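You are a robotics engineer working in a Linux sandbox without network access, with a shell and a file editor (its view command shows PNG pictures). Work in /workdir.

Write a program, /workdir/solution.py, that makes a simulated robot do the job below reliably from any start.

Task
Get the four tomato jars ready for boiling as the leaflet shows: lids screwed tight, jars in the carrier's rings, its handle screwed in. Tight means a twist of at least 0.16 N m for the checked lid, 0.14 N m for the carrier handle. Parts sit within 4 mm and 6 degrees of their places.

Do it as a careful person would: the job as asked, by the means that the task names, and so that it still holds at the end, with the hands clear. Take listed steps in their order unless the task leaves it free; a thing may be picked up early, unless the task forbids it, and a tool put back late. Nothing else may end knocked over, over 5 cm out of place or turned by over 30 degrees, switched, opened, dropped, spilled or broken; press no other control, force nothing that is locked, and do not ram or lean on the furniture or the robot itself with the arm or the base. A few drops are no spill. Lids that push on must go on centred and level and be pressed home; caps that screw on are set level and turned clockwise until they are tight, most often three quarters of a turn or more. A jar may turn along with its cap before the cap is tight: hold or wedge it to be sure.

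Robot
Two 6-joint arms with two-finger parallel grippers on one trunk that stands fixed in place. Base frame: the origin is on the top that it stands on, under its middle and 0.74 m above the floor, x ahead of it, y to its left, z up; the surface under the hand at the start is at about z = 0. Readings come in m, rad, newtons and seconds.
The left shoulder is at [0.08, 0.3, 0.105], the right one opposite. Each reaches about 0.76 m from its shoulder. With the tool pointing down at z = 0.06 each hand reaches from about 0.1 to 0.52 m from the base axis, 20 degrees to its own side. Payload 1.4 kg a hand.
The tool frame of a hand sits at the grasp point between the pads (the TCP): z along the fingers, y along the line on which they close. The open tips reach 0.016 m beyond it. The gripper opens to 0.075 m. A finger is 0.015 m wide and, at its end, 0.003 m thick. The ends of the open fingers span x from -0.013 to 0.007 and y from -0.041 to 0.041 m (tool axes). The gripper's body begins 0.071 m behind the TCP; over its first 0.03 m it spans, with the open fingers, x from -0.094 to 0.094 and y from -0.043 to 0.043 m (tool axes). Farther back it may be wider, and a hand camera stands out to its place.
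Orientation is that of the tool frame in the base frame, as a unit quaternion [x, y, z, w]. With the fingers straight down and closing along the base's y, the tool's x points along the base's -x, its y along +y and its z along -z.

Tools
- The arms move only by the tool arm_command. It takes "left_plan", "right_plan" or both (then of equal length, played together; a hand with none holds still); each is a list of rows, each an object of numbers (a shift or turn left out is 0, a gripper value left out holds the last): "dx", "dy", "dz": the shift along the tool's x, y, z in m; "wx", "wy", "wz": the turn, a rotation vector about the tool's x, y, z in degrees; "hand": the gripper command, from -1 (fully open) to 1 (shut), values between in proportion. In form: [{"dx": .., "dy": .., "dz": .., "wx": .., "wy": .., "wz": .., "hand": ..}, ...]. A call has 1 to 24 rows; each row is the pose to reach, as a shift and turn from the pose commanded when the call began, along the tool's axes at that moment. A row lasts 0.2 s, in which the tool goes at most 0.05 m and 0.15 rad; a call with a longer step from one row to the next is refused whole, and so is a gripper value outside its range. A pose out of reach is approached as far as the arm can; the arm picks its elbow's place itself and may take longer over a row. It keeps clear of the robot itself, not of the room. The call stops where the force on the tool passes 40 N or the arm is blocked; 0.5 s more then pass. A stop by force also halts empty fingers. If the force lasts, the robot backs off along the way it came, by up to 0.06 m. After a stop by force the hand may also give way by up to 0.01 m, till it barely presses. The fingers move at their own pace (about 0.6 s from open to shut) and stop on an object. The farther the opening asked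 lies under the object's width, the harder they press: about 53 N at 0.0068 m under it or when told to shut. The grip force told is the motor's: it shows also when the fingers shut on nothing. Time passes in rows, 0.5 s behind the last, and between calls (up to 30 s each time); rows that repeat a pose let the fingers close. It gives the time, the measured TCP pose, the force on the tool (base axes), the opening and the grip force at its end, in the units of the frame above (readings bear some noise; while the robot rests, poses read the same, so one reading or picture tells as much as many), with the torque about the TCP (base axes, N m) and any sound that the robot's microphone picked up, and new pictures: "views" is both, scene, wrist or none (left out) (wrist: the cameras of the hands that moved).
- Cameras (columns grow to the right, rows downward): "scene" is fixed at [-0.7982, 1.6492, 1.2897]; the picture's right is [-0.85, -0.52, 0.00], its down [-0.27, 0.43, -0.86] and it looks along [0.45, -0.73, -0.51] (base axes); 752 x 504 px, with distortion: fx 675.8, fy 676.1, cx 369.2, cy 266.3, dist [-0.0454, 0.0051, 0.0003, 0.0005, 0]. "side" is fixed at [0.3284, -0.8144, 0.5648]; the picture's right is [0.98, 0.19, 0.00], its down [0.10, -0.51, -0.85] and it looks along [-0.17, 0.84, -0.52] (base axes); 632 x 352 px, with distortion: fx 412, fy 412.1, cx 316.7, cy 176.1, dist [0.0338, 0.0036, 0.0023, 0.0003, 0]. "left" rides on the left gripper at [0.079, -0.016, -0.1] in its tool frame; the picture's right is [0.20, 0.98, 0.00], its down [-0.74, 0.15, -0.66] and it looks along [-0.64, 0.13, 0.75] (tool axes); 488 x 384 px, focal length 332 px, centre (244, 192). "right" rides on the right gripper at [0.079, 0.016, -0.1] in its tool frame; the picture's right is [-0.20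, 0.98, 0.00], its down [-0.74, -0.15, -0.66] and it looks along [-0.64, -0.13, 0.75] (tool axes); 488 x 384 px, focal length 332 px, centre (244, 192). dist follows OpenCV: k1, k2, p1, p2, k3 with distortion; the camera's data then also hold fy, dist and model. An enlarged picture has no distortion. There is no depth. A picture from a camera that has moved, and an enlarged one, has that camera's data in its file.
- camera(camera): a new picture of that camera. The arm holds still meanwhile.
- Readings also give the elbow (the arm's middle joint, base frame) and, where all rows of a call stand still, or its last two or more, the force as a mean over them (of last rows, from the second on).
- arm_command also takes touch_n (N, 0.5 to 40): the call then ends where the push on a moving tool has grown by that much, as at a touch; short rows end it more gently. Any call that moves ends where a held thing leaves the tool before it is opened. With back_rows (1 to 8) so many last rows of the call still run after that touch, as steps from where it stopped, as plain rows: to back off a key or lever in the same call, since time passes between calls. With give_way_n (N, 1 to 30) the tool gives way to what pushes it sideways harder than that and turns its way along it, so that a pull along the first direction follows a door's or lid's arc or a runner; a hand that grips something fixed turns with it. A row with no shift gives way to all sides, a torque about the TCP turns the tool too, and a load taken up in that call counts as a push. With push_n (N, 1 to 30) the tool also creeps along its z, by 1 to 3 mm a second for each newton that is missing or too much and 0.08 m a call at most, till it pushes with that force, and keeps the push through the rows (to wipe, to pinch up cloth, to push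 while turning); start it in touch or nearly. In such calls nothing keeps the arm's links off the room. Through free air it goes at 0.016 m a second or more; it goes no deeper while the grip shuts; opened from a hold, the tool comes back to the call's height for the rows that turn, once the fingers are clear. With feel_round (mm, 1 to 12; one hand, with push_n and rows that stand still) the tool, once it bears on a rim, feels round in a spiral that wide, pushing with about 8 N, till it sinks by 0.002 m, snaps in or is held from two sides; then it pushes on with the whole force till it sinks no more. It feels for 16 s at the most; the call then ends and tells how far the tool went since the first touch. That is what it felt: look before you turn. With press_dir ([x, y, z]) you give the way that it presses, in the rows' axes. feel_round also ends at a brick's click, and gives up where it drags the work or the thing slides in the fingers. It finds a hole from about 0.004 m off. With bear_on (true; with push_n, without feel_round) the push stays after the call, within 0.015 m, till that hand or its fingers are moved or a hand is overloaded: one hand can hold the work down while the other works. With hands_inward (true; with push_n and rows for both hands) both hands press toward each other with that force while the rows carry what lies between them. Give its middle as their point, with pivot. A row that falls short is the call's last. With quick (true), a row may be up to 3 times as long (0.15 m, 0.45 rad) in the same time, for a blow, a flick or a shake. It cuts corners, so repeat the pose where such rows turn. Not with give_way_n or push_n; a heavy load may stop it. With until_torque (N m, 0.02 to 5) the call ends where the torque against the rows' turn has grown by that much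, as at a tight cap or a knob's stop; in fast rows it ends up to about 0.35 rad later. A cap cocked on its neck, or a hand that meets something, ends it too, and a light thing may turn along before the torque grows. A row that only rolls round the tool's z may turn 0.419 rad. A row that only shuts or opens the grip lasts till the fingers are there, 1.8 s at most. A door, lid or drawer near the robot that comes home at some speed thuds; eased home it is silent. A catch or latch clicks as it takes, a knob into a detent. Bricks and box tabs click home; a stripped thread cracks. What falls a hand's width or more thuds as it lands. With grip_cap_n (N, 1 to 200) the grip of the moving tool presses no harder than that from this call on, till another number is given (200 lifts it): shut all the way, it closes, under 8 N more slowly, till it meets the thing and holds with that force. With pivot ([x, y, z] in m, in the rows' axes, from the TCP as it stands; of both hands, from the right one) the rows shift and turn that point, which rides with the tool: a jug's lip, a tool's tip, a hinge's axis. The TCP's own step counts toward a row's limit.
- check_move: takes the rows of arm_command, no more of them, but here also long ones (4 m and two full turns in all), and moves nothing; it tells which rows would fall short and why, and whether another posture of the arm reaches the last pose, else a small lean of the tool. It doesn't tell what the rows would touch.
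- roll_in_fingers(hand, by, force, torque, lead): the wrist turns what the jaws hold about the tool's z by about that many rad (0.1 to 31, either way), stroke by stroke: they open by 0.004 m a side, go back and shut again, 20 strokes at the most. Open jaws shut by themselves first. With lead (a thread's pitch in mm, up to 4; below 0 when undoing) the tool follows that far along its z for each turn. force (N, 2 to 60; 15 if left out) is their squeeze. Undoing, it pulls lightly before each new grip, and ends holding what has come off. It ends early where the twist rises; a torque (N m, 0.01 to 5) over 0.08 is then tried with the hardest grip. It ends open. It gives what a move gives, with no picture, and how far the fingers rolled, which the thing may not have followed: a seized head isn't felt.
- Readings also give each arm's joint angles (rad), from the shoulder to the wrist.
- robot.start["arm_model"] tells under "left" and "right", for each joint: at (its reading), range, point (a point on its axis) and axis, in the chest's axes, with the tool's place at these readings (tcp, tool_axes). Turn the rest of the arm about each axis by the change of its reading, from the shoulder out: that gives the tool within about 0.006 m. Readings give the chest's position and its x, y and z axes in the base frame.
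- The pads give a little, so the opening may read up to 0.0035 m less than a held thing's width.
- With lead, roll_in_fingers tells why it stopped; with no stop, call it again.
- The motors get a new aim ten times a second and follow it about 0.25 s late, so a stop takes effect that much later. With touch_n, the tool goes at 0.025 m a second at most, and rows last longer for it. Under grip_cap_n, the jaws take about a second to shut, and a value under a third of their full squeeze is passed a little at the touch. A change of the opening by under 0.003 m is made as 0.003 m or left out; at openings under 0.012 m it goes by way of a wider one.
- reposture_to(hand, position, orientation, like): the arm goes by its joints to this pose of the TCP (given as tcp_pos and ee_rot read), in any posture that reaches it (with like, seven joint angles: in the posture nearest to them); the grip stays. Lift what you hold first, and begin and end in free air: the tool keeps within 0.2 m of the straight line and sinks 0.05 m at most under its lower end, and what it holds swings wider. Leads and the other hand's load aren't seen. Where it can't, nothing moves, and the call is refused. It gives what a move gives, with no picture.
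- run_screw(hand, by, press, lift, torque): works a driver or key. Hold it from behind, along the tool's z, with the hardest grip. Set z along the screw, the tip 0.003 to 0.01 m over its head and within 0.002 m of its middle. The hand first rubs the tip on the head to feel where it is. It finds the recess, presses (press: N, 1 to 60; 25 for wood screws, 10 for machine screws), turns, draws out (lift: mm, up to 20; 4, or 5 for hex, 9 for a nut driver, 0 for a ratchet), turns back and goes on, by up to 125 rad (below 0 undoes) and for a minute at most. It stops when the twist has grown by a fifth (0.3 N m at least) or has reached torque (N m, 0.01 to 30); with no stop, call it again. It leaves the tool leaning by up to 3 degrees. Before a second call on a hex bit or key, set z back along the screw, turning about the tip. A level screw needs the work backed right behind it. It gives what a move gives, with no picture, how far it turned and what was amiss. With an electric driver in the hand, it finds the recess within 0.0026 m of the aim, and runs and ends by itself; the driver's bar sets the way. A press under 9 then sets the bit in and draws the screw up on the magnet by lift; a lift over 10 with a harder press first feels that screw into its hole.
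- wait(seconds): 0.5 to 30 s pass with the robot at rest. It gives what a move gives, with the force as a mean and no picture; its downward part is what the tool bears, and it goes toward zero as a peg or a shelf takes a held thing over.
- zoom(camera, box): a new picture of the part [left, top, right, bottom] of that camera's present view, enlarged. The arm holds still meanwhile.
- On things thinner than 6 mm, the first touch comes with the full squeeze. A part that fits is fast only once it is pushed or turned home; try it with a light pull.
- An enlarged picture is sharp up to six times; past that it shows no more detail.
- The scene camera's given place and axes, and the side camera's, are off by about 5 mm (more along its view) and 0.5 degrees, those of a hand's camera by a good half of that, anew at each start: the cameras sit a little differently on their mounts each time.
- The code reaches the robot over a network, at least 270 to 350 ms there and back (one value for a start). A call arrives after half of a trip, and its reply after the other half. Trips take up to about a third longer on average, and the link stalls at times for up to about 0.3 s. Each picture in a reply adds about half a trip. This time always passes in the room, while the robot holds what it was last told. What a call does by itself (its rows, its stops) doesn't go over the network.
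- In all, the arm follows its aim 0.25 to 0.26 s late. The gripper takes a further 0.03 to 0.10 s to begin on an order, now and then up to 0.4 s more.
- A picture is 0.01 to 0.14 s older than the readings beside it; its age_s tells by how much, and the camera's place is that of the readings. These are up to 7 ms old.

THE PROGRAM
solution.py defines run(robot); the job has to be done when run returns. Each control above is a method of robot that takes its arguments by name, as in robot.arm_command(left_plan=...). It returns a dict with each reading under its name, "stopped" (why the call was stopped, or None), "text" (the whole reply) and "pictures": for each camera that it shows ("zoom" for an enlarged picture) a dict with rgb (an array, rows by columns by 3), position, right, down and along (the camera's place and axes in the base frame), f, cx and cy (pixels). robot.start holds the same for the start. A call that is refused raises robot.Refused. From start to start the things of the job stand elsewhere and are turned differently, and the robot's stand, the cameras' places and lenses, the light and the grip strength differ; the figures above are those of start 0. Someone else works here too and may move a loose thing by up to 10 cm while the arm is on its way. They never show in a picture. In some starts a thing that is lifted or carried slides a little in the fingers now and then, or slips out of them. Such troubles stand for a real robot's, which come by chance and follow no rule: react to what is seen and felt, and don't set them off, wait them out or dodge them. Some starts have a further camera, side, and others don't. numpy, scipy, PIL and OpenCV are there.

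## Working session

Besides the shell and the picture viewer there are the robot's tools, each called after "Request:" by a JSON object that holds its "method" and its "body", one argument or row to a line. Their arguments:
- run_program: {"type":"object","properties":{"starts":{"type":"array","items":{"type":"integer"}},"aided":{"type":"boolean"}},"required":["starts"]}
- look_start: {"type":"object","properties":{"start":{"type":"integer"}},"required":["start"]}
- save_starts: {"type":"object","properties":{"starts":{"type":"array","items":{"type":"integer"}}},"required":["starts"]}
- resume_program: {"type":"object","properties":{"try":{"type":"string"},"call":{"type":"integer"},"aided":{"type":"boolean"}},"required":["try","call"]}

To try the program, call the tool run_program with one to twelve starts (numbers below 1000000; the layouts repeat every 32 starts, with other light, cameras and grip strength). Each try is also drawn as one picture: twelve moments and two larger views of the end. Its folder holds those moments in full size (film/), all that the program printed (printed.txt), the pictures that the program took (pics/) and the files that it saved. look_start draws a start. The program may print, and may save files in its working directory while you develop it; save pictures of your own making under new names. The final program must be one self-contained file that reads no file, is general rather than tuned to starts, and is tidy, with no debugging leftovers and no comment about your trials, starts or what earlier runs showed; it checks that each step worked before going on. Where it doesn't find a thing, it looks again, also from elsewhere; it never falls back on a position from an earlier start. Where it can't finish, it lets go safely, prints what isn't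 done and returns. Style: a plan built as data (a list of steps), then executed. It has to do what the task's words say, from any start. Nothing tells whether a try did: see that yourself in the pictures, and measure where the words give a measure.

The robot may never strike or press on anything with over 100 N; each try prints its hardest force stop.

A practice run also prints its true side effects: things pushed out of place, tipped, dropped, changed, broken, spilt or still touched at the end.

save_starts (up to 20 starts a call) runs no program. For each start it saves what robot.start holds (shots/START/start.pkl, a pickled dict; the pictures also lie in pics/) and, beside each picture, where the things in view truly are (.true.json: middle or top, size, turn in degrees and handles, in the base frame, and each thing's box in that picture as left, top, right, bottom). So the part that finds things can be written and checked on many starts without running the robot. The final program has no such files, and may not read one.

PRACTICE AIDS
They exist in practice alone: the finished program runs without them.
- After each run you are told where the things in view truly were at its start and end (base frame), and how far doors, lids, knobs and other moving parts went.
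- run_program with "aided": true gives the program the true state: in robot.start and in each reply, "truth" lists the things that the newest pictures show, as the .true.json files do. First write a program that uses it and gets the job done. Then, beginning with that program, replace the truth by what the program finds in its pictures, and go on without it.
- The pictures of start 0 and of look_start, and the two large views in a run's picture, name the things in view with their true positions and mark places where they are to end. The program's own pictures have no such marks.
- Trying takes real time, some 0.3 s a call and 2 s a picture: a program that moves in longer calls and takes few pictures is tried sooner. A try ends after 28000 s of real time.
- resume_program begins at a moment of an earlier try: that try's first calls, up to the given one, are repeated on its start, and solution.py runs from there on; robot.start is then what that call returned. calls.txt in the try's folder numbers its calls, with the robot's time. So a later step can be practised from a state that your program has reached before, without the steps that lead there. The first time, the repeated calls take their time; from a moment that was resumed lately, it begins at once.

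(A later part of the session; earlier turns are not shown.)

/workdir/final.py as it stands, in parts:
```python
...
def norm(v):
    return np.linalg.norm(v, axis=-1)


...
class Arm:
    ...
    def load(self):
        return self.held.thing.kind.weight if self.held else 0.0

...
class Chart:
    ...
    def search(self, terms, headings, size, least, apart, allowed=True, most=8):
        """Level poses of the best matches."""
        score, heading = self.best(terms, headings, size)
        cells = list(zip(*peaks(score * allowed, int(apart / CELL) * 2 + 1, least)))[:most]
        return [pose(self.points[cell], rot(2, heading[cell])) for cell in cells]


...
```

Request:
{"method": "run_program", "body": {
  "starts": [2,7,16,29,3,19,8,20,4,13,24,31],
  "aided": true
}}

```text
start 2: the program ran to its end; ended at 1529 s after 693 calls; force stops 0; side effects: none; picture: runs/034_start2/film.png
truly, at the start (base frame, m): jar carrier middle [0.335, 0.026, 0.016], turned -90.0 degrees; tomato jar middle [0.149, 0.291, 0.027], turned -89.0 degrees; tomato jar middle [0.336, 0.125, 0.04], turned 3.0 degrees; tomato jar middle [0.355, 0.34, 0.051], turned -7.0 degrees; tomato jar middle [0.431, 0.202, 0.051], turned -114.0 degrees; checked lid middle [0.255, -0.192, 0.016], turned 8.0 degrees; checked lid middle [0.147, -0.194, 0.006], turned 142.0 degrees; checked lid middle [0.385, -0.231, 0.016], turned 45.0 degrees; checked lid middle [0.392, -0.33, 0.014], turned 87.0 degrees; carrier handle middle [0.405, -0.13, 0.019], turned 88.0 degrees; jar board middle [0.335, 0.277, 0.005], turned -90.0 degrees; lid board middle [0.335, -0.223, 0.011], turned -90.0 degrees; trivet base middle [0.575, 0.367, 0.011], turned -90.0 degrees; preserves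 leaflet middle [0.589, 0.046, 0.133], turned -92.0 degrees; hoop board middle [0.215, -0.263, -0.26], turned -90.0 degrees
truly, at the end (base frame, m): 
Trying to set lid 1 on its jar: the lid does not sit in its place.
Trying to set lid 1 on its jar: the lid does not sit in its place.
t 1528 cpu 203

start 7: the program ran to its end; ended at 1372 s after 639 calls; force stops 0; side effects: none; picture: runs/034_start7/film.png
truly, at the start (base frame, m): jar carrier middle [0.322, -0.145, 0.016], turned 171.0 degrees; tomato jar middle [0.219, 0.196, 0.051], turned -113.0 degrees; tomato jar middle [0.12, -0.092, 0.028], turned -76.0 degrees; tomato jar middle [0.333, 0.203, 0.051], turned 26.0 degrees; tomato jar middle [0.236, 0.076, 0.051], turned 80.0 degrees; checked lid middle [0.16, -0.279, 0.013], turned 122.0 degrees; checked lid middle [0.025, -0.449, 0.006], turned 172.0 degrees; checked lid middle [0.399, -0.323, 0.016], turned 86.0 degrees; checked lid middle [0.293, -0.465, 0.016], turned 74.0 degrees; carrier handle middle [0.383, -0.396, 0.02], turned -47.0 degrees; lid board middle [0.285, -0.373, 0.011], turned -90.0 degrees; trivet base middle [0.525, 0.217, 0.011], turned -90.0 degrees; preserves leaflet middle [0.545, -0.123, 0.133], turned -90.0 degrees; jar board middle [0.277, 0.129, 0.005], turned -86.0 degrees
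truly, at the end (base frame, m): jar carrier middle [0.322, -0.145, 0.016], turned 171.0 degrees; tomato jar middle [0.369, -0.113, 0.05], turned 120.0 degrees; tomato jar middle [0.29, -0.098, 0.05], turned 4.0 degrees; tomato jar middle [0.278, -0.18, 0.05], turned 116.0 degrees; tomato jar middle [0.358, -0.191, 0.05], turned 13.0 degrees; checked lid middle [0.16, -0.279, 0.013], turned 122.0 degrees; checked lid middle [0.025, -0.449, 0.006], turned 172.0 degrees; checked lid middle [0.347, -0.15, 0.036], turned -10.0 degrees; checked lid middle [0.293, -0.465, 0.016], turned 74.0 degrees; carrier handle middle [0.383, -0.396, 0.02], turned -47.0 degrees; lid board middle [0.285, -0.373, 0.011], turned -90.0 degrees; preserves leaflet middle [0.545, -0.123, 0.133], turned -90.0 degrees; jar board middle [0.277, 0.129, 0.005], turned -86.0 degrees
Trying to set lid 1 on its jar: the lid does not sit in its place.
Trying to set lid 1 on its jar: the fingers met something on their way to the lid.
t 1372 cpu 187

start 16: the program ran to its end; ended at 1742 s after 844 calls; force stops 0; side effects: none; picture: runs/034_start16/film.png
truly, at the start (base frame, m): jar carrier middle [0.383, 0.136, 0.016], turned -4.0 degrees; tomato jar middle [0.211, 0.395, 0.051], turned 21.0 degrees; tomato jar middle [0.265, 0.297, 0.051], turned 95.0 degrees; tomato jar middle [0.337, 0.541, 0.028], turned 4.0 degrees; tomato jar middle [0.352, 0.317, 0.051], turned 64.0 degrees; checked lid middle [0.272, -0.014, 0.013], turned -161.0 degrees; checked lid middle [0.212, -0.156, 0.016], turned -28.0 degrees; checked lid middle [0.415, -0.019, 0.015], turned 148.0 degrees; checked lid middle [0.35, -0.181, 0.016], turned 51.0 degrees; carrier handle middle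 [0.199, -0.025, 0.014], turned -122.0 degrees; jar board middle [0.327, 0.379, 0.005], turned -90.0 degrees; lid board middle [0.335, -0.123, 0.011], turned -90.0 degrees; preserves leaflet middle [0.595, 0.127, 0.133], turned -90.0 degrees; trivet base middle [0.575, 0.467, 0.011], turned -90.0 degrees
truly, at the end (base frame, m): jar carrier middle [0.383, 0.136, 0.016], turned -4.0 degrees; tomato jar middle [0.34, 0.101, 0.05], turned -150.0 degrees; tomato jar middle [0.427, 0.175, 0.05], turned -176.0 degrees; tomato jar middle [0.345, 0.179, 0.05], turned 159.0 degrees; tomato jar middle [0.422, 0.094, 0.05], turned 30.0 degrees; checked lid middle [0.427, 0.175, 0.091], turned 131.0 degrees; checked lid middle [0.212, -0.156, 0.016], turned -28.0 degrees; checked lid middle [0.422, 0.094, 0.091], turned 138.0 degrees; checked lid middle [0.343, 0.106, 0.092], turned 151.0 degrees; carrier handle middle [0.199, -0.025, 0.014], turned -122.0 degrees; preserves leaflet middle [0.595, 0.127, 0.133], turned -90.0 degrees; lid board middle [0.335, -0.123, 0.011], turned -90.0 degrees; jar board middle [0.327, 0.379, 0.005], turned -90.0 degrees; trivet base middle [0.575, 0.467, 0.011], turned -90.0 degrees
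Trying to set lid 3 on its jar: the lid does not sit in its place.
Trying to set lid 3 on its jar: the jar is no longer where it was.
Trying to stand jar 3 in its ring: the carrier is no longer where it was.
t 1742 cpu 157

start 29: the program ran to its end; ended at 1874 s after 794 calls; force stops 0; side effects: none; picture: runs/034_start29/film.png
truly, at the start (base frame, m): jar carrier middle [0.24, 0.095, 0.016], turned -87.0 degrees; tomato jar middle [0.144, 0.345, 0.028], turned 89.0 degrees; tomato jar middle [0.338, 0.379, 0.051], turned -171.0 degrees; tomato jar middle [0.443, 0.546, 0.027], turned -3.0 degrees; tomato jar middle [0.362, 0.213, 0.028], turned 178.0 degrees; checked lid middle [0.25, -0.073, 0.016], turned -90.0 degrees; checked lid middle [0.22, -0.21, 0.015], turned -97.0 degrees; checked lid middle [0.433, -0.131, 0.017], turned -121.0 degrees; checked lid middle [0.298, -0.177, 0.016], turned 18.0 degrees; carrier handle middle [0.435, -0.219, 0.019], turned -35.0 degrees; jar board middle [0.335, 0.377, 0.005], turned -90.0 degrees; lid board middle [0.335, -0.123, 0.011], turned -90.0 degrees; trivet base middle [0.575, 0.467, 0.011], turned -90.0 degrees; preserves leaflet middle [0.591, 0.099, 0.133], turned -88.0 degrees
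truly, at the end (base frame, m): jar carrier middle [0.24, 0.095, 0.016], turned -87.0 degrees; tomato jar middle [0.197, 0.135, 0.05], turned 82.0 degrees; tomato jar middle [0.28, 0.057, 0.05], turned 123.0 degrees; tomato jar middle [0.28, 0.137, 0.05], turned -4.0 degrees; tomato jar middle [0.199, 0.053, 0.05], turned -61.0 degrees; checked lid middle [0.28, 0.057, 0.091], turned 90.0 degrees; checked lid middle [0.22, -0.21, 0.015], turned -97.0 degrees; checked lid middle [0.197, 0.056, 0.094], turned 103.0 degrees; checked lid middle [0.23, -0.001, 0.016], turned 43.0 degrees; carrier handle middle [0.435, -0.219, 0.019], turned -35.0 degrees; lid board middle [0.335, -0.123, 0.011], turned -90.0 degrees; jar board middle [0.335, 0.377, 0.005], turned -90.0 degrees
Trying to set lid 2 on its jar: the lid does not sit in its place.
Trying to set lid 2 on its jar: the lid does not sit in its place.
t 1873 cpu 372

start 3: the program ran to its end; ended at 1629 s after 762 calls; force stops 0; side effects: none; picture: runs/034_start3/film.png
truly, at the start (base frame, m): jar carrier middle [0.335, 0.127, 0.016], turned -90.0 degrees; tomato jar middle [0.304, 0.451, 0.051], turned -14.0 degrees; tomato jar middle [0.228, 0.357, 0.051], turned -14.0 degrees; tomato jar middle [0.326, 0.369, 0.051], turned -2.0 degrees; tomato jar middle [0.409, 0.374, 0.051], turned 77.0 degrees; checked lid middle [0.257, -0.018, 0.015], turned -96.0 degrees; checked lid middle [0.067, -0.124, 0.006], turned 107.0 degrees; checked lid middle [0.453, -0.207, 0.015], turned -2.0 degrees; checked lid middle [0.34, -0.173, 0.016], turned -30.0 degrees; carrier handle middle [0.396, -0.022, 0.02], turned 178.0 degrees; jar board middle [0.324, 0.394, 0.005], turned -86.0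 degrees; lid board middle [0.335, -0.123, 0.011], turned -90.0 degrees; preserves leaflet middle [0.587, 0.101, 0.133], turned -91.0 degrees; trivet base middle [0.575, 0.467, 0.011], turned -90.0 degrees; pressure plate middle [0.325, -0.251, -0.244], turned -90.0 degrees; brass washer middle [0.235, -0.253, -0.25], turned -90.0 degrees
truly, at the end (base frame, m): jar carrier middle [0.335, 0.127, 0.016], turned -90.0 degrees; tomato jar middle [0.296, 0.166, 0.05], turned 113.0 degrees; tomato jar middle [0.377, 0.167, 0.05], turned 46.0 degrees; tomato jar middle [0.377, 0.089, 0.05], turned 103.0 degrees; tomato jar middle [0.295, 0.085, 0.05], turned 24.0 degrees; checked lid middle [0.383, 0.085, 0.093], turned -163.0 degrees; checked lid middle [0.067, -0.124, 0.006], turned 107.0 degrees; checked lid middle [0.453, -0.207, 0.015], turned -2.0 degrees; checked lid middle [0.34, -0.173, 0.016], turned -30.0 degrees; carrier handle middle [0.396, -0.022, 0.02], turned 178.0 degrees; preserves leaflet middle [0.587, 0.101, 0.133], turned -91.0 degrees; jar board middle [0.324, 0.394, 0.005], turned -86.0 degrees; lid board middle [0.335, -0.123, 0.011], turned -90.0 degrees; trivet base middle [0.575, 0.467, 0.011], turned -90.0 degrees
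Trying to set lid 1 on its jar: the lid does not sit in its place.
Trying to set lid 1 on its jar: the jar is no longer where it was.
Trying to stand jar 1 in its ring: the carrier is no longer where it was.
t 1628 cpu 167

start 19: the program ran to its end; ended at 1856 s after 910 calls; force stops 0; side effects: none; picture: runs/034_start19/film.png
truly, at the start (base frame, m): jar carrier middle [0.252, -0.091, 0.016], turned -21.0 degrees; tomato jar middle [0.218, 0.207, 0.051], turned 69.0 degrees; tomato jar middle [0.344, 0.127, 0.051], turned -64.0 degrees; tomato jar middle [0.38, 0.244, 0.051], turned 85.0 degrees; tomato jar middle [0.437, 0.08, 0.051], turned 8.0 degrees; checked lid middle [0.206, -0.278, 0.016], turned -114.0 degrees; checked lid middle [0.137, -0.409, 0.006], turned -30.0 degrees; checked lid middle [0.299, -0.417, 0.016], turned -79.0 degrees; checked lid middle [0.426, -0.399, 0.016], turned -28.0 degrees; carrier handle middle [0.31, -0.3, 0.024], turned -161.0 degrees; lid board middle [0.335, -0.323, 0.011], turned -90.0 degrees; jar board middle [0.329, 0.164, 0.005], turned -84.0 degrees; trivet base middle [0.575, 0.267, 0.011], turned -90.0 degrees; preserves leaflet middle [0.585, -0.066, 0.133], turned -89.0 degrees; pressure plate middle [0.325, -0.451, -0.244], turned -90.0 degrees; hoop board middle [0.215, -0.363, -0.26], turned -90.0 degrees
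truly, at the end (base frame, m): 
Trying to stand jar 1 in its ring: the jar slipped out of the fingers.
Trying to set lid 1 on its jar: the lid does not sit in its place.
Trying to set lid 2 on its jar: the lid does not sit in its place.
Trying to set lid 2 on its jar: the lid does not sit in its place.
t 1855 cpu 138

start 8: the program ran to its end; ended at 1967 s after 894 calls; force stops 0; side effects: none; picture: runs/034_start8/film.png
truly, at the start (base frame, m): jar carrier middle [0.328, 0.134, 0.016], turned -86.0 degrees; tomato jar middle [0.252, 0.469, 0.051], turned -118.0 degrees; tomato jar middle [0.206, 0.357, 0.051], turned 138.0 degrees; tomato jar middle [0.384, 0.386, 0.051], turned 58.0 degrees; tomato jar middle [0.351, 0.288, 0.051], turned -145.0 degrees; checked lid middle [0.363, -0.22, 0.015], turned -111.0 degrees; checked lid middle [0.151, -0.105, 0.006], turned -136.0 degrees; checked lid middle [0.426, -0.023, 0.016], turned 87.0 degrees; checked lid middle [0.46, -0.186, 0.016], turned 101.0 degrees; carrier handle middle [0.334, -0.01, 0.024], turned 79.0 degrees; jar board middle [0.3, 0.363, 0.005], turned -97.0 degrees; lid board middle [0.346, -0.116, 0.011], turned -86.0 degrees; preserves leaflet middle [0.595, 0.127, 0.133], turned -90.0 degrees; trivet base middle [0.575, 0.467, 0.011], turned -90.0 degrees
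truly, at the end (base frame, m): jar carrier middle [0.328, 0.133, 0.016], turned -86.0 degrees; tomato jar middle [0.284, 0.173, 0.05], turned -170.0 degrees; tomato jar middle [0.366, 0.178, 0.05], turned -177.0 degrees; tomato jar middle [0.291, 0.09, 0.05], turned -2.0 degrees; tomato jar middle [0.372, 0.095, 0.05], turned -177.0 degrees; checked lid middle [0.366, 0.178, 0.091], turned 33.0 degrees; checked lid middle [0.372, 0.095, 0.091], turned 171.0 degrees; checked lid middle [0.49, 0.278, 0.027], turned -102.0 degrees; checked lid middle [0.291, 0.09, 0.091], turned 167.0 degrees; carrier handle middle [0.328, -0.009, 0.024], turned 161.0 degrees; jar board middle [0.3, 0.363, 0.005], turned -97.0 degrees; trivet base middle [0.575, 0.467, 0.011], turned -90.0 degrees; preserves leaflet middle [0.595, 0.127, 0.133], turned -90.0 degrees; lid board middle [0.346, -0.116, 0.011], turned -86.0 degrees
Trying to set lid 1 on its jar: the lid does not sit in its place.
Trying to set lid 4 on its jar: did not find a loose lid.
Trying to set lid 4 on its jar: did not find a loose lid.
t 1966 cpu 217

start 20: the program ran to its end; ended at 1353 s after 587 calls; force stops 0; side effects: bm lid0 is still touched; bm jar1 is still touched; picture: runs/034_start20/film.png
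truly, at the start (base frame, m): jar carrier middle [0.237, -0.098, 0.016], turned -84.0 degrees; tomato jar middle [0.226, 0.243, 0.051], turned 41.0 degrees; tomato jar middle [0.149, 0.028, 0.027], turned 132.0 degrees; tomato jar middle [0.339, 0.339, 0.027], turned 0.0 degrees; tomato jar middle [0.335, 0.201, 0.051], turned 174.0 degrees; checked lid middle [0.202, -0.274, 0.014], turned -20.0 degrees; checked lid middle [0.284, -0.424, 0.016], turned -8.0 degrees; checked lid middle [0.33, -0.287, 0.016], turned 61.0 degrees; checked lid middle [0.432, -0.408, 0.016], turned -77.0 degrees; carrier handle middle [0.423, -0.255, 0.019], turned 159.0 degrees; lid board middle [0.34, -0.329, 0.011], turned -89.0 degrees; jar board middle [0.335, 0.177, 0.005], turned -90.0 degrees; trivet base middle [0.575, 0.267, 0.011], turned -90.0 degrees; preserves leaflet middle [0.591, -0.095, 0.133], turned -92.0 degrees
truly, at the end (base frame, m): jar carrier middle [0.237, -0.099, 0.016], turned -84.0 degrees; tomato jar middle [0.273, -0.054, 0.05], turned -50.0 degrees; tomato jar middle [0.283, -0.137, 0.053], turned 70.0 degrees; tomato jar middle [0.193, -0.063, 0.05], turned -34.0 degrees; tomato jar middle [0.199, -0.143, 0.05], turned 112.0 degrees; checked lid middle [0.287, -0.14, 0.09], turned -2.0 degrees; checked lid middle [0.273, -0.054, 0.091], turned -137.0 degrees; checked lid middle [0.199, -0.143, 0.091], turned 158.0 degrees; checked lid middle [0.193, -0.063, 0.091], turned -160.0 degrees; carrier handle middle [0.423, -0.255, 0.019], turned 159.0 degrees; lid board middle [0.34, -0.329, 0.011], turned -89.0 degrees; preserves leaflet middle [0.591, -0.095, 0.133], turned -92.0 degrees; jar board middle [0.335, 0.177, 0.005], turned -90.0 degrees
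raceback (most recent call last):
  File "/workdir/dev/devrun.py", line 50, in run
    try: job(cell)
         ~~~^^^^^^
  File "/workdir/dev/x10.py", line 26, in run
    carry_out(cell,p[:5]+p[5:17:3]+p[6+3*k:8+3*k])
    ~~~~~~~~~^^^^^^^^^^^^^^^^^^^^^^^^^^^^^^^^^^^^^
  File "/workdir/src/j_main.py", line 312, in carry_out
    step.act(cell, *step.args)
    ~~~~~~~~^^^^^^^^^^^^^^^^^^
  File "/workdir/src/j_main.py", line 202, in tighten_lid
    tight = screw(cell, lid, strokes, 2 * np.pi, 8, LID_TORQUE, helper)
  File "/workdir/dev/x10.py", line 21, in ladder
    raise SystemError
SystemError

t 1353 cpu 229

start 4: the program ran to its end; ended at 1759 s after 845 calls; force stops 0; side effects: none; picture: runs/034_start4/film.png
truly, at the start (base frame, m): jar carrier middle [0.312, 0.121, 0.016], turned -104.0 degrees; tomato jar middle [0.313, 0.539, 0.027], turned 0.0 degrees; tomato jar middle [0.217, 0.339, 0.051], turned -147.0 degrees; tomato jar middle [0.311, 0.339, 0.051], turned 139.0 degrees; tomato jar middle [0.418, 0.333, 0.051], turned 46.0 degrees; checked lid middle [0.361, -0.068, 0.016], turned -172.0 degrees; checked lid middle [0.201, -0.223, 0.012], turned -94.0 degrees; checked lid middle [0.446, -0.075, 0.016], turned 74.0 degrees; checked lid middle [0.393, -0.218, 0.016], turned 130.0 degrees; carrier handle middle [0.46, -0.173, 0.024], turned 96.0 degrees; jar board middle [0.323, 0.369, 0.005], turned -93.0 degrees; lid board middle [0.335, -0.123, 0.011], turned -90.0 degrees; preserves leaflet middle [0.595, 0.127, 0.133], turned -90.0 degrees; trivet base middle [0.575, 0.467, 0.011], turned -90.0 degrees; press pan middle [0.2, 0.127, -0.194], turned -90.0 degrees; stave board middle [0.215, 0.417, -0.252], turned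 -90.0 degrees
truly, at the end (base frame, m): jar carrier middle [0.312, 0.12, 0.016], turned -104.0 degrees; tomato jar middle [0.283, 0.168, 0.05], turned -75.0 degrees; tomato jar middle [0.363, 0.148, 0.05], turned -88.0 degrees; tomato jar middle [0.34, 0.071, 0.05], turned -95.0 degrees; tomato jar middle [0.263, 0.093, 0.05], turned 135.0 degrees; checked lid middle [0.34, 0.071, 0.091], turned 147.0 degrees; checked lid middle [0.312, 0.118, 0.032], turned 72.0 degrees; checked lid middle [0.363, 0.148, 0.091], turned -166.0 degrees; checked lid middle [0.263, 0.093, 0.091], turned 174.0 degrees; carrier handle middle [0.454, -0.174, 0.024], turned -180.0 degrees; jar board middle [0.323, 0.369, 0.005], turned -93.0 degrees; lid board middle [0.335, -0.123, 0.011], turned -90.0 degrees
Trying to stand jar 4 in its ring: the jar is no longer where it was.
Trying to set lid 1 on its jar: the lid does not sit in its place.
Trying to set lid 4 on its jar: the lid does not sit in its place.
Trying to set lid 4 on its jar: did not find a loose lid.
t 1758 cpu 193

start 13: the program ran to its end; ended at 1311 s after 599 calls; force stops 0; side effects: none; picture: runs/034_start13/film.png
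truly, at the start (base frame, m): jar carrier middle [0.35, 0.087, 0.016], turned 74.0 degrees; tomato jar middle [0.285, 0.498, 0.027], turned -3.0 degrees; tomato jar middle [0.3, 0.268, 0.051], turned 147.0 degrees; tomato jar middle [0.252, 0.354, 0.051], turned -163.0 degrees; tomato jar middle [0.411, 0.259, 0.051], turned -113.0 degrees; checked lid middle [0.197, -0.147, 0.014], turned -91.0 degrees; checked lid middle [0.237, -0.254, 0.016], turned 51.0 degrees; checked lid middle [0.452, -0.076, 0.013], turned 104.0 degrees; checked lid middle [0.366, -0.245, 0.016], turned 62.0 degrees; carrier handle middle [0.471, -0.227, 0.02], turned -36.0 degrees; jar board middle [0.335, 0.327, 0.005], turned -90.0 degrees; lid board middle [0.335, -0.173, 0.011], turned -90.0 degrees; trivet base middle [0.575, 0.417, 0.011], turned -90.0 degrees; preserves leaflet middle [0.596, 0.063, 0.133], turned -90.0 degrees; pressure plate middle [0.325, -0.301, -0.244], turned -90.0 degrees; brass washer middle [0.235, -0.303, -0.25], turned -90.0 degrees
truly, at the end (base frame, m): jar carrier middle [0.35, 0.085, 0.016], turned 74.0 degrees; tomato jar middle [0.301, 0.058, 0.05], turned -57.0 degrees; tomato jar middle [0.488, 0.236, 0.028], turned -1.0 degrees; tomato jar middle [0.4, 0.113, 0.05], turned -103.0 degrees; tomato jar middle [0.379, 0.035, 0.05], turned -175.0 degrees; checked lid middle [0.197, -0.147, 0.014], turned -91.0 degrees; checked lid middle [0.237, -0.254, 0.016], turned 51.0 degrees; checked lid middle [0.452, -0.076, 0.013], turned 104.0 degrees; checked lid middle [0.366, -0.245, 0.016], turned 62.0 degrees; carrier handle middle [0.471, -0.227, 0.02], turned -36.0 degrees; jar board middle [0.335, 0.327, 0.005], turned -90.0 degrees; trivet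 base middle [0.575, 0.417, 0.011], turned -90.0 degrees; preserves leaflet middle [0.601, 0.061, 0.133], turned -91.0 degrees; lid board middle [0.335, -0.173, 0.011], turned -90.0 degrees
Trying to stand jar 2 in its ring: the jar slipped out of the fingers.
Trying to stand jar 4 in its ring: found no way to bring the jar to its place.
Trying to stand jar 4 in its ring: found no way to bring the jar to its place.
t 1310 cpu 191

start 24: the program ran to its end; ended at 1779 s after 873 calls; force stops 0; side effects: none; picture: runs/034_start24/film.png
truly, at the start (base frame, m): jar carrier middle [0.24, 0.146, 0.016], turned -86.0 degrees; tomato jar middle [0.231, 0.463, 0.051], turned -155.0 degrees; tomato jar middle [0.226, 0.377, 0.051], turned 163.0 degrees; tomato jar middle [0.356, 0.466, 0.051], turned -32.0 degrees; tomato jar middle [0.415, 0.315, 0.051], turned -56.0 degrees; checked lid middle [0.291, -0.052, 0.016], turned 61.0 degrees; checked lid middle [0.155, -0.102, 0.006], turned 171.0 degrees; checked lid middle [0.388, -0.047, 0.016], turned 62.0 degrees; checked lid middle [0.345, -0.228, 0.016], turned 141.0 degrees; carrier handle middle [0.473, -0.21, 0.015], turned -31.0 degrees; lid board middle [0.341, -0.132, 0.011], turned -88.0 degrees; jar board middle [0.321, 0.403, 0.005], turned -96.0 degrees; trivet base middle [0.575, 0.467, 0.011], turned -90.0 degrees
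truly, at the end (base frame, m): jar carrier middle [0.24, 0.146, 0.016], turned -86.0 degrees; tomato jar middle [0.277, 0.191, 0.05], turned 174.0 degrees; tomato jar middle [0.281, 0.109, 0.05], turned 43.0 degrees; tomato jar middle [0.196, 0.184, 0.05], turned 110.0 degrees; tomato jar middle [0.201, 0.102, 0.05], turned 55.0 degrees; checked lid middle [0.281, 0.109, 0.091], turned 76.0 degrees; checked lid middle [0.201, 0.102, 0.091], turned -115.0 degrees; checked lid middle [0.176, 0.017, 0.006], turned -87.0 degrees; checked lid middle [0.277, 0.191, 0.091], turned -174.0 degrees; carrier handle middle [0.473, -0.21, 0.015], turned -31.0 degrees; lid board middle [0.341, -0.132, 0.011], turned -88.0 degrees; jar board middle [0.321, 0.403, 0.005], turned -96.0 degrees; preserves leaflet middle [0.594, 0.115, 0.133], turned -88.0 degrees
Trying to set lid 2 on its jar: the lid does not sit in its place.
Trying to set lid 4 on its jar: did not find a loose lid.
Trying to set lid 4 on its jar: did not find a loose lid.
t 1778 cpu 157

start 31: the program ran to its end; ended at 1652 s after 709 calls; force stops 0; side effects: bm jar0 is still touched; bm lid2 is still touched; picture: runs/034_start31/film.png
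truly, at the start (base frame, m): jar carrier middle [0.375, 0.021, 0.016], turned 93.0 degrees; tomato jar middle [0.302, 0.328, 0.051], turned -156.0 degrees; tomato jar middle [0.282, 0.11, 0.027], turned 158.0 degrees; tomato jar middle [0.43, 0.351, 0.051], turned 10.0 degrees; tomato jar middle [0.386, 0.19, 0.051], turned 2.0 degrees; checked lid middle [0.235, -0.126, 0.016], turned -10.0 degrees; checked lid middle [0.232, -0.279, 0.016], turned 55.0 degrees; checked lid middle [0.443, -0.126, 0.015], turned -56.0 degrees; checked lid middle [0.388, -0.287, 0.016], turned -107.0 degrees; carrier handle middle [0.342, -0.178, 0.024], turned 92.0 degrees; jar board middle [0.342, 0.284, 0.005], turned -88.0 degrees; lid board middle [0.335, -0.223, 0.011], turned -90.0 degrees; trivet base middle [0.575, 0.367, 0.011], turned -90.0 degrees; preserves leaflet middle [0.595, 0.027, 0.133], turned -90.0 degrees; stave board middle [0.215, 0.317, -0.252], turned -90.0 degrees
truly, at the end (base frame, m): jar carrier middle [0.375, 0.022, 0.016], turned 93.0 degrees; tomato jar middle [0.414, 0.068, 0.052], turned -80.0 degrees; tomato jar middle [0.335, 0.062, 0.05], turned 38.0 degrees; tomato jar middle [0.339, -0.021, 0.05], turned -27.0 degrees; tomato jar middle [0.419, -0.016, 0.05], turned -154.0 degrees; checked lid middle [0.419, -0.016, 0.091], turned 40.0 degrees; checked lid middle [0.335, 0.062, 0.091], turned 32.0 degrees; checked lid middle [0.413, 0.071, 0.089], turned -117.0 degrees; checked lid middle [0.339, -0.021, 0.091], turned -100.0 degrees; carrier handle middle [0.342, -0.178, 0.024], turned 93.0 degrees; preserves leaflet middle [0.595, 0.027, 0.133], turned -90.0 degrees; jar board middle [0.342, 0.284, 0.005], turned -88.0 degrees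; lid board middle [0.335, -0.223, 0.011], turned -90.0 degrees; trivet base middle [0.575, 0.367, 0.011], turned -90.0 degrees
Trying to stand jar 1 in its ring: the jar was stopped on its way down.
Trying to stand jar 2 in its ring: the jar slipped out of the fingers.
raceback (most recent call last):
  File "/workdir/dev/devrun.py", line 50, in run
    try: job(cell)
         ~~~^^^^^^
  File "/workdir/dev/x10.py", line 26, in run
    carry_out(cell,p[:5]+p[5:17:3]+p[6+3*k:8+3*k])
    ~~~~~~~~~^^^^^^^^^^^^^^^^^^^^^^^^^^^^^^^^^^^^^
  File "/workdir/src/j_main.py", line 312, in carry_out
    step.act(cell, *step.args)
    ~~~~~~~~^^^^^^^^^^^^^^^^^^
  File "/workdir/src/j_main.py", line 202, in tighten_lid
    tight = screw(cell, lid, strokes, 2 * np.pi, 8, LID_TORQUE, helper)
  File "/workdir/dev/x10.py", line 21, in ladder
    raise SystemError
SystemError

t 1652 cpu 263
```

```bash
cd /workdir/dev && cat > ll.py <<'EOF'
# lid landings: true offset lid-jar after each call
import pickle,sys,glob,re,numpy as np
np.set_printoptions(precision=0,suppress=True,linewidth=250)
for d in sorted(glob.glob(f'/workdir/runs/{sys.argv[1]}_start*')):
    L=pickle.load(open(d+'/log.pkl','rb'));N=[l for l in open(d+'/notes.txt') if len(l.split())>3 and l.split()[1][0]=='c'];b=int(N[0].split()[1][1:]) if 'STEP' in N[0] else 0;on=False
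    def st(n,p):
        a,j=[min([x for x in L[n]['truth'] if x['name'].endswith(k)],key=lambda x:np.linalg.norm(p-x['centre'])) for k in('lid','jar')]
        return '%d,%d z%.0f t%d'%(*np.round((np.array(a['centre'])-j['centre'])[:2]*1e3),a['centre'][2]*1e3,a['tilt'])+(' j%d'%j['tilt'] if j['tilt'] else '')
    for l in N:
        w=l.split();n=int(w[1][1:])-b
        if w[3]=='plan': on=w[4].startswith('lid') and w[-1]=='None';g=w[-3][0]+w[-2];o=[];h=w[-3];off=''
        if not on: continue
        if w[3]=='offset': off=w[4]
        if w[3] in('hover','down','felt','sunk'):
            p=np.array(L[n][h+'_tcp_pos']);o.append(st(n,p)+('' if w[3]=='hover' else ' h'+re.search(r'off\[([^]]*)\]',l)[1].split()[2]))
        if w[3]=='confirm':
            on=False;print(d.split('start')[-1],g,off,' | '.join(o),'OK' if 'True True' in l else 'BAD '+st(n,p))
EOF
python3 ll.py 034
```

```text
16 l2 4.4 4,0 z105 t1 | 4,0 z97 t1 h3.1 | 5,-1 z97 t1 h3.2 | 6,0 z97 t1 h3.3 | 1,0 z94 t8 h-0.3 | 3,1 z92 t3 j3 h-2.1 OK
16 l2 2.4 -2,0 z106 t1 | 0,0 z91 t0 h-3.4 OK
16 r3 3.7 -1,3 z104 t1 | 0,3 z97 t2 h3. | 1,6 z96 t5 h2.4 | 3,5 z93 t20 h-1.4 | 3,5 z93 t20 h-1.5 BAD 3,5 z92 t19Traceback (most recent call last):
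  File "/workdir/dev/ll.py", line 17, in <module>
    on=False;print(d.split('start')[-1],g,off,' | '.join(o),'OK' if 'True True' in l else 'BAD '+st(n,p))
                                                                                                 ~~^^^^^
  File "/workdir/dev/ll.py", line 7, in st
    a,j=[min([x for x in L[n]['truth'] if x['name'].endswith(k)],key=lambda x:np.linalg.norm(p-x['centre'])) for k in('lid','jar')]
         ~~~^^^^^^^^^^^^^^^^^^^^^^^^^^^^^^^^^^^^^^^^^^^^^^^^^^^^^^^^^^^^^^^^^^^^^^^^^^^^^^^^^^^^^^^^^^^^^^^^
ValueError: min() iterable argument is empty
```

```bash
cd /workdir/dev && sed -i "s/key=lambda x:np.linalg.norm(p-x\['centre'\]))/key=lambda x:np.linalg.norm(p-x['centre']),default=dict(centre=[0,0,0],tilt=0))/" ll.py && python3 ll.py 034
```

```text
16 l2 4.4 4,0 z105 t1 | 4,0 z97 t1 h3.1 | 5,-1 z97 t1 h3.2 | 6,0 z97 t1 h3.3 | 1,0 z94 t8 h-0.3 | 3,1 z92 t3 j3 h-2.1 OK
16 l2 2.4 -2,0 z106 t1 | 0,0 z91 t0 h-3.4 OK
16 r3 3.7 -1,3 z104 t1 | 0,3 z97 t2 h3. | 1,6 z96 t5 h2.4 | 3,5 z93 t20 h-1.4 | 3,5 z93 t20 h-1.5 BAD 3,5 z92 t19
19 r0 3.7 -4,-2 z103 t1 | -3,1 z96 t2 h4. | -2,0 z93 t7 h1.4 BAD 0,0 z0 t0
19 r0 3.2 0,0 z0 t0 | 0,0 z0 t0 h-1.4 OK
19 r2 4.4 0,0 z0 t0 | 0,0 z0 t0 h1.3 BAD 0,0 z0 t0
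19 r0 4.4 0,0 z0 t0 | 0,0 z0 t0 h1.8 | 0,0 z0 t0 h0.9 BAD 0,0 z0 t0
2 r1 3.3 -4,-2 z105 t0 | -4,-2 z97 t1 h3.8 | -2,-2 z94 t9 h-0.9 | -1,-1 z93 t8 h-1.6 BAD 44,88 z27 t112
2 r1 4.2 3,-4 z104 t1 | 3,-3 z97 t0 h3.6 | 4,-3 z97 t0 h3.4 | 7,-4 z97 t0 h3.2 | 6,-2 z97 t1 h2.7 BAD 0,0 z0 t0
20 r2 3.7 5,0 z105 t1 | 2,2 z97 t1 h4.3 | 2,4 z97 t1 h4.4 | -1,0 z91 t1 j1 h-1.9 | 0,0 z91 t0 h-2. OK
20 r0 3.3 -1,2 z104 t0 | -2,4 z97 t0 h4.1 | 0,0 z92 t1 h-0.7 | -1,0 z91 t1 j1 h-1.9 OK
20 r0 2.8 -2,2 z104 t1 | -2,3 z96 t3 h2.9 | -1,2 z95 t5 h2.2 | -2,3 z92 t4 j4 h-1. | -1,2 z92 t3 j3 h-1.2 OK
20 r0 3.3 1,5 z104 t2 | 0,4 z96 t2 h4.2 | -1,3 z96 t3 h4. | 0,2 z92 t3 j3 h-0.5 | -1,2 z92 t3 j2 h-0.8 OK
24 l0 3.5 -1,0 z105 t1 | 0,1 z91 t1 j1 h-3.4 OK
24 l1 4.9 -4,-4 z105 t0 | -4,-4 z97 t1 h3.4 | -4,-4 z97 t1 h3.2 | -4,-4 z97 t1 h3.2 | -4,-6 z97 t0 j1 h3.4 BAD 78,7 z91 t0
24 l0 3.1 -3,2 z105 t1 | -3,2 z96 t4 h2.4 | 0,-1 z92 t3 h-1.3 | -1,0 z91 t1 j1 h-2.1 OK
24 r5 2.5 -2,-2 z104 t1 | 0,1 z91 t0 h-3.1 OK
29 l0 2.1 -3,2 z105 t1 | 0,0 z91 t0 h-3.4 OK
29 r0 2.3 -2,3 z104 t1 | -2,2 z94 t9 h1.5 BAD 80,4 z91 t0
29 r0 3.0 -2,3 z104 t1 | -2,3 z94 t10 h1.3 BAD -2,3 z94 t10
3 l0 3.6 0,4 z106 t1 | 2,3 z96 t4 h1.2 BAD 6,-4 z93 t22
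31 l3 4.7 2,-2 z101 t1 | 2,-2 z94 t9 h2.6 | 2,-2 z94 t9 j1 h2.4 | 2,-2 z94 t9 j1 h2.3 | 1,-2 z92 t2 j2 h0.4 OK
31 l4 2.0 -1,2 z103 t4 | 0,1 z93 t5 h-0.3 OK
31 r1 2.9 2,-2 z104 t0 | 2,-2 z97 t0 h3.6 | 1,-2 z97 t1 h2.8 | 0,0 z91 t0 h-3.1 | 0,0 z91 t0 h-3.4 OK
31 r3 2.4 -1,-2 z104 t0 | -2,-3 z96 t3 h2.5 | 0,0 z91 t0 h-3.2 | 0,0 z91 t0 h-3.6 OK
4 l1 3.3 -2,1 z104 t0 | -3,2 z96 t5 h3.2 | -2,1 z94 t10 h0.6 BAD 58,-47 z6 t0
4 l1 3.8 1,-1 z104 t2 | 0,-1 z91 t1 j1 h-2. OK
4 l5 2.8 1,0 z104 t0 | 1,0 z91 t0 h-2.4 OK
4 r2 3.6 4,1 z105 t2 | 2,1 z97 t0 h2.6 | 1,5 z97 t0 h2.6 | 0,5 z97 t3 h2.2 | 0,1 z91 t1 j1 h-3.4 | 0,0 z91 t1 j1 h-4. OK
4 l6 4.5 4,-2 z105 t3 | 4,-6 z96 t3 h2.3 | 4,-8 z96 t8 h1.1 BAD -20,-75 z91 t0
7 r0 3.0 0,-2 z104 t1 | 2,-2 z96 t4 h2.3 | 2,-2 z94 t9 h0.1 BAD -11,41 z36 t97
8 l2 2.3 -3,-1 z103 t1 | -1,-3 z94 t10 h1.9 | 0,-4 z94 t10 h1.7 BAD 119,184 z27 t89
8 l0 4.1 4,0 z105 t1 | 4,0 z97 t1 h2.6 | 5,-1 z97 t1 h3.2 | 4,0 z97 t1 h2.7 | 1,0 z91 t1 j1 h-2.7 | 1,0 z91 t1 j1 h-2.8 OK
8 l0 4.3 0,4 z103 t2 | 1,3 z97 t2 h3.8 | 3,4 z96 t3 h3.9 | 0,0 z92 t4 h-0.2 | 1,1 z92 t3 j3 h-0.9 OK
8 r2 4.1 -3,-1 z105 t2 | 0,0 z92 t3 h-3.5 OK
```

```bash
cd /workdir/dev && python3 ll.py 026; python3 - <<'EOF'
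import pickle,glob,numpy as np
np.set_printoptions(precision=1,suppress=True,linewidth=250)
for d in sorted(glob.glob('/workdir/runs/034_start*'))[3:9]:
    L=pickle.load(open(d+'/log.pkl','rb'));N=[l.split() for l in open(d+'/notes.txt') if len(l.split())>3 and l.split()[1][0]=='c']
    for a,b in zip(N,N[1:]):
        if a[3]=='hover' and b[3]=='down' and any(w.startswith('lid') for w in b):
            h='left' if a[4][0]=='l' else 'right';n,m=int(a[1][1:]),int(b[1][1:])
            print(d[-2:],*[str((np.array(L[k][h+'_tcp_pos'])-L[n][h+'_tcp_pos'])*1e3)+'F%.0f'%L[k][h+'_force'][2] for k in range(n+1,m+1)])
EOF
```

```text
16 l2  -1,-1 z104 t2 | 0,1 z91 t1 j1 h-1.9 OK
16 l2  -1,-1 z105 t1 | 0,0 z91 t0 h-3.4 OK
16 r3  0,0 z106 t1 | 0,0 z91 t0 h-2.8 OK
16 l1  -1,0 z105 t1 | 0,0 z91 t0 h-3. OK
19 r0  1,-2 z106 t1 | 0,-1 z91 t1 j1 h-4.1 OK
19 r0  1,-1 z107 t1 | 1,-2 z96 t3 j2 h0.4 BAD -28,-75 z87 t0
19 r0  3,-1 z107 t0 | 3,-2 z97 t3 j2 h1.2 BAD -28,-74 z87 t0
19 r0  3,-1 z110 t6 | 3,-2 z94 t11 h-5.7 BAD -30,-75 z87 t0
22 r1  -1,0 z106 t0 | 0,1 z91 t0 h-3.3 OK
22 r0  1,-1 z104 t1 | 0,0 z91 t0 h-3.2 OK
22 r2  0,1 z108 t0 | 0,0 z91 t0 h-4.3 OK
22 r0  -3,0 z104 t2 | -1,2 z93 t7 h-2.1 BAD 77,20 z87 t0
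29 l0  1,-1 z105 t1 | 0,0 z91 t1 j1 h-3.3 OK
29 r0  -1,0 z106 t1 | 0,0 z91 t0 h-2.7 OK
29 r3  -1,-2 z106 t1 | 0,1 z91 t0 h-4.1 OK
29 r2  -1,0 z106 t3 | 1,0 z91 t0 h-3.6 OK
3 l0  -1,1 z107 t0 | -1,1 z91 t1 j1 h-4.2 OK
3 l4  -2,1 z107 t2 | 0,1 z91 t1 j1 h-3.1 OK
3 r2  -2,2 z106 t1 | -1,3 z96 t5 j1 h1.9 BAD 84,-2 z87 t0
3 r2  -2,1 z104 t1 | 0,1 z91 t1 j1 h-3.3 OK
5 l2  0,2 z106 t2 | 0,0 z91 t0 h-3.2 OK
5 l0  -2,-1 z106 t0 | -1,0 z91 t0 h-4.3 OK
5 l5  -1,1 z105 t0 | 0,0 z91 t0 h-3.4 OK
5 r4  0,-1 z104 t7 | 0,0 z91 t0 h-2.3 OK
6 r1  0,-2 z105 t1 | 0,0 z91 t0 h-3.4 OK
6 r0  -1,0 z106 t0 | 0,0 z91 t0 h-3.2 OK
6 r3  0,-1 z108 t0 | 0,-1 z97 t1 j2 h2.2 OK
6 r3  -1,-2 z105 t1 | 0,0 z91 t0 h-3.3 OK
8 l2  -2,-2 z104 t1 | -1,0 z91 t0 h-2.1 OK
8 l0  1,-1 z106 t1 | 0,0 z91 t0 h-3.5 OK
8 r2  -1,0 z106 t1 | 0,-1 z91 t1 j1 h-2.9 OK
8 r5  0,0 z107 t2 | 0,1 z91 t0 h-1.4 OK
t2 [-0.3  0.2 -8.1]F5 [-0.1  0.2 -8.4]F-0
t2 [ 0.4 -0.1 -7.6]F8 [ 0.2  0.3 -8.2]F3
20 [-2.8  1.3 -7.8]F8 [-3.2  2.1 -8.2]F9
20 [ 0.   0.8 -7.9]F5 [ 0.   0.6 -7.8]F3
20 [-0.4  0.2 -7.5]F4 [ 0.   0.4 -8.3]F3
20 [-0.8 -0.6 -8.2]F4 [-1.2 -0.4 -8.2]F2
24 [  0.    0.3 -14.8]F5 [  0.9   1.3 -14.8]F5
24 [-0.1 -0.3 -7.7]F5 [-0.3 -0.3 -7.8]F4
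24 [-0.1  0.3 -9.6]F8 [ 0.   0.3 -9.8]F8
24 [  1.3   1.7 -13.6]F2 [  1.3   3.4 -14.6]F1
29 [ 3.7 -2.  -9.4]F7 [  2.2  -1.4 -15.7]F8 [  2.5  -1.2 -15.7]F8
29 [ -1.1  -0.3 -10.1]F5 [ -1.4  -0.6 -11.1]F4
29 [-1.   0.8 -8.7]F2 [ -1.3   0.4 -10.9]F-0 [ -1.1   0.4 -10.9]F0
t3 [  1.6  -1.  -10.3]F8 [  2.   -0.8 -10.2]F3
31 [ 0.3 -0.4 -8.4]F8 [ 0.4 -0.4 -8.6]F0
31 [  0.5  -3.5 -11.7]F6 [  0.2  -4.  -12.1]F8
31 [-0.7  0.  -8. ]F6 [-0.7  0.  -8. ]F7
31 [-0.6 -0.6 -8.6]F7 [-0.5 -0.1 -9.1]F7
```

```bash
cd /workdir/dev && python3 - <<'EOF'
import pickle,glob,re,numpy as np
np.set_printoptions(precision=1,suppress=True,linewidth=250)
E=lambda l:np.array(re.search(r'err\[([^]]*)\]',l)[1].split(),float)
R=[];TT=[]
for d in sorted(glob.glob('/workdir/runs/026_start*')):
    L=pickle.load(open(d+'/log.pkl','rb'));N=[l for l in open(d+'/notes.txt') if len(l.split())>3 and l.split()[1][0]=='c'];ih=None
    for l in N:
        w=l.split()
        if 'again jar' in l: eb=E(l);sb='-';ea=eb
        if 'in hand lid' in l: ih=E(l);t=re.search(r' t(\d+) h',l)[1],re.search(r'tt(\d+)',l)[1];sh='True' in l
        if 'in hand jar' in l or 'in hand handle' in l: ih=None
        if w[3]=='base': eb=E(l);sb=w[-1][0]
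        if w[3]=='hover' and ih is not None:
            n=int(w[1][1:]);h='left' if w[4][0]=='l' else 'right';p=np.array(L[n][h+'_tcp_pos'])
            a,j=[min([x for x in L[n]['truth'] if x['name'].endswith(k)],key=lambda x:np.linalg.norm(p-x['centre'])) for k in('lid','jar')]
            o=(np.array(a['centre'])-j['centre'])*1e3;off=np.array(re.search(r'off\[([^]]*)\]',l)[1].split(),float)
            if abs(o[0])<9:
                print(d[-2:],h[0],'jar',ea[:2],'base',sb,eb[:2],'hand',sh,ih,t,'pred',(eb-ih+off)[:2],'got',o[:2]);R.append(np.r_[(eb-ih)[:2],(o-(eb-ih+off))[:2],(ea-eb+o)[:2],o[:2]])
print(np.mean(R,0),np.std(R,0))
EOF
```

```text
16 l jar [ 0.7 -0.5] base - [ 0.7 -0.5] hand True [ 2.2  0.8 -0.1] ('4', '2') pred [-1.  -0.5] got [-1. -1.]
16 l jar [-0.1 -2. ] base F [-0.1 -2. ] hand True [ 1.6 -0.4 -1.6] ('3', '1') pred [-2.1 -2.3] got [-1. -1.]
16 r jar [0.5 0.1] base T [1.6 1.1] hand True [ 2.4  1.1 -0.5] ('1', '1') pred [-0.3  0.6] got [0. 0.]
16 l jar [ 1.2 -1.2] base T [1.7 0. ] hand True [ 2.2 -0.  -1.3] ('1', '1') pred [-0.4 -0.3] got [-1.  0.]
19 r jar [ 0.4 -0.7] base F [ 0.4 -0.7] hand True [ 0.8  1.5 -2.3] ('1', '2') pred [-0.6 -1.8] got [ 1. -2.]
19 r jar [ 0.4 -0.5] base F [ 0.4 -0.5] hand True [-0.2  0.7 -3.1] ('1', '1') pred [ 0.1 -1.7] got [ 1. -1.]
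19 r jar [-0.1 -1. ] base T [ 1.  -0.4] hand True [-0.3  1.7 -3.6] ('1', '1') pred [ 1.4 -1.6] got [ 3. -1.]
19 r jar [ 0.9 -1. ] base F [ 0.9 -1. ] hand True [-0.8  1.7 -5.6] ('2', '4') pred [ 2.  -3.1] got [ 3. -1.]
22 r jar [ 0.9 -0.7] base T [1. 1.] hand True [ 2.   1.9 -1.4] ('1', '1') pred [-1.  -0.6] got [-1.  0.]
22 r jar [0.9 0. ] base T [ 2. -0.] hand True [ 2.2 -1.2 -1. ] ('1', '1') pred [-0.9  0.6] got [ 1. -1.]
22 r jar [ 0.1 -0.1] base - [ 0.1 -0.1] hand True [ 2.6 -1.2 -2. ] ('5', '5') pred [-2.3  1.6] got [0. 1.]
22 r jar [-0.1  0.6] base F [-0.1  0.6] hand True [ 2.7 -0.6 -2. ] ('1', '2') pred [-2.6  0. ] got [-3.  0.]
29 l jar [ 0.8 -1.3] base F [ 0.8 -1.3] hand True [ 0.5 -0.1 -1.5] ('2', '0') pred [-0.3 -2. ] got [ 1. -1.]
29 r jar [-0.3 -0.5] base F [-0.3 -0.5] hand True [-0.3 -0.7 -0.8] ('1', '1') pred [1.  0.1] got [-1.  0.]
29 r jar [ 0.6 -0.6] base T [ 1.1 -0.6] hand True [ 2.6  1.3 -2.4] ('0', '0') pred [-1.5 -2.3] got [-1. -2.]
29 r jar [-0.7  0.2] base - [-0.7  0.2] hand True [-0.9  0.6 -2.3] ('3', '1') pred [ 0.7 -0.8] got [-1.  0.]
t3 l jar [-0.3 -0.8] base F [-0.3 -0.8] hand True [ 0.8  0.3 -2.1] ('2', '2') pred [-1.  -0.8] got [-1.  1.]
t3 l jar [-1.1  0.3] base - [-1.1  0.3] hand True [ 0.7  0.3 -1.3] ('6', '2') pred [-0.8 -0.2] got [-2.  1.]
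t3 r jar [-1.2 -0.1] base - [-1.2 -0.1] hand True [ 1.5 -1.7 -1.9] ('1', '1') pred [-2.6  2. ] got [-2.  2.]
t3 r jar [-0.8 -0.4] base - [-0.8 -0.4] hand True [-0.5 -0.9 -2.1] ('1', '1') pred [-0.5 -0.4] got [-2.  1.]
t5 l jar [ 1.5 -0.7] base - [ 1.5 -0.7] hand True [ 2.3 -0.9 -1.1] ('3', '1') pred [-1.1  0.6] got [0. 2.]
t5 l jar [ 1.1 -0.6] base F [ 1.1 -0.6] hand True [ 2.4  0.2 -2.5] ('0', '0') pred [-1.7 -0.9] got [-2. -1.]
t5 l jar [-0.1 -1.3] base T [ 0.4 -0.1] hand True [ 3.1 -0.  -0.5] ('1', '0') pred [-2.6 -0.7] got [-1.  1.]
t5 r jar [ 0.4 -1.3] base - [ 0.4 -1.3] hand True [ 2.4 -2.5 -1.2] ('6', '7') pred [-1.9  0.9] got [ 0. -1.]
t6 r jar [ 0.3 -1. ] base T [ 1.5 -1.4] hand True [ 2.   0.2 -1.1] ('1', '1') pred [-1.1 -1.7] got [ 0. -2.]
t6 r jar [ 0.2 -0.9] base F [ 0.2 -0.9] hand True [ 2.2 -1.3 -1.5] ('0', '1') pred [-1.7  0.3] got [-1.  0.]
t6 r jar [ 0.5 -0.3] base T [ 0.7 -0.4] hand True [ 1.8  1.6 -2.1] ('1', '1') pred [-0.6 -0.9] got [ 0. -1.]
t6 r jar [-1.1 -0.1] base T [ 1.9 -0.5] hand True [ 2.2  1.2 -0.6] ('1', '1') pred [-0.1 -3. ] got [-1. -2.]
t8 l jar [-0.6 -1.1] base F [-0.6 -1.1] hand True [0.5 1.  0.4] ('3', '0') pred [-0.9 -2.4] got [-2. -2.]
t8 l jar [ 0.3 -1.7] base F [ 0.3 -1.7] hand True [ 0.1  0.2 -1.8] ('2', '0') pred [ 0.5 -1.4] got [ 1. -1.]
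t8 r jar [-0.3 -0.7] base F [-0.3 -0.7] hand True [-1.   0.7 -0.7] ('3', '1') pred [ 0.8 -1.5] got [-1.  0.]
t8 r jar [ 0.4 -0. ] base T [ 0.4 -0.5] hand True [ 2.3 -0.6 -0.1] ('4', '0') pred [-0.6  1.2] got [0. 0.]
[-0.9 -0.6  0.3  0.3 -0.7 -0.5 -0.4 -0.4] [1.1 1.2 1.2 1.  1.4 1.1 1.3 1.1]
```

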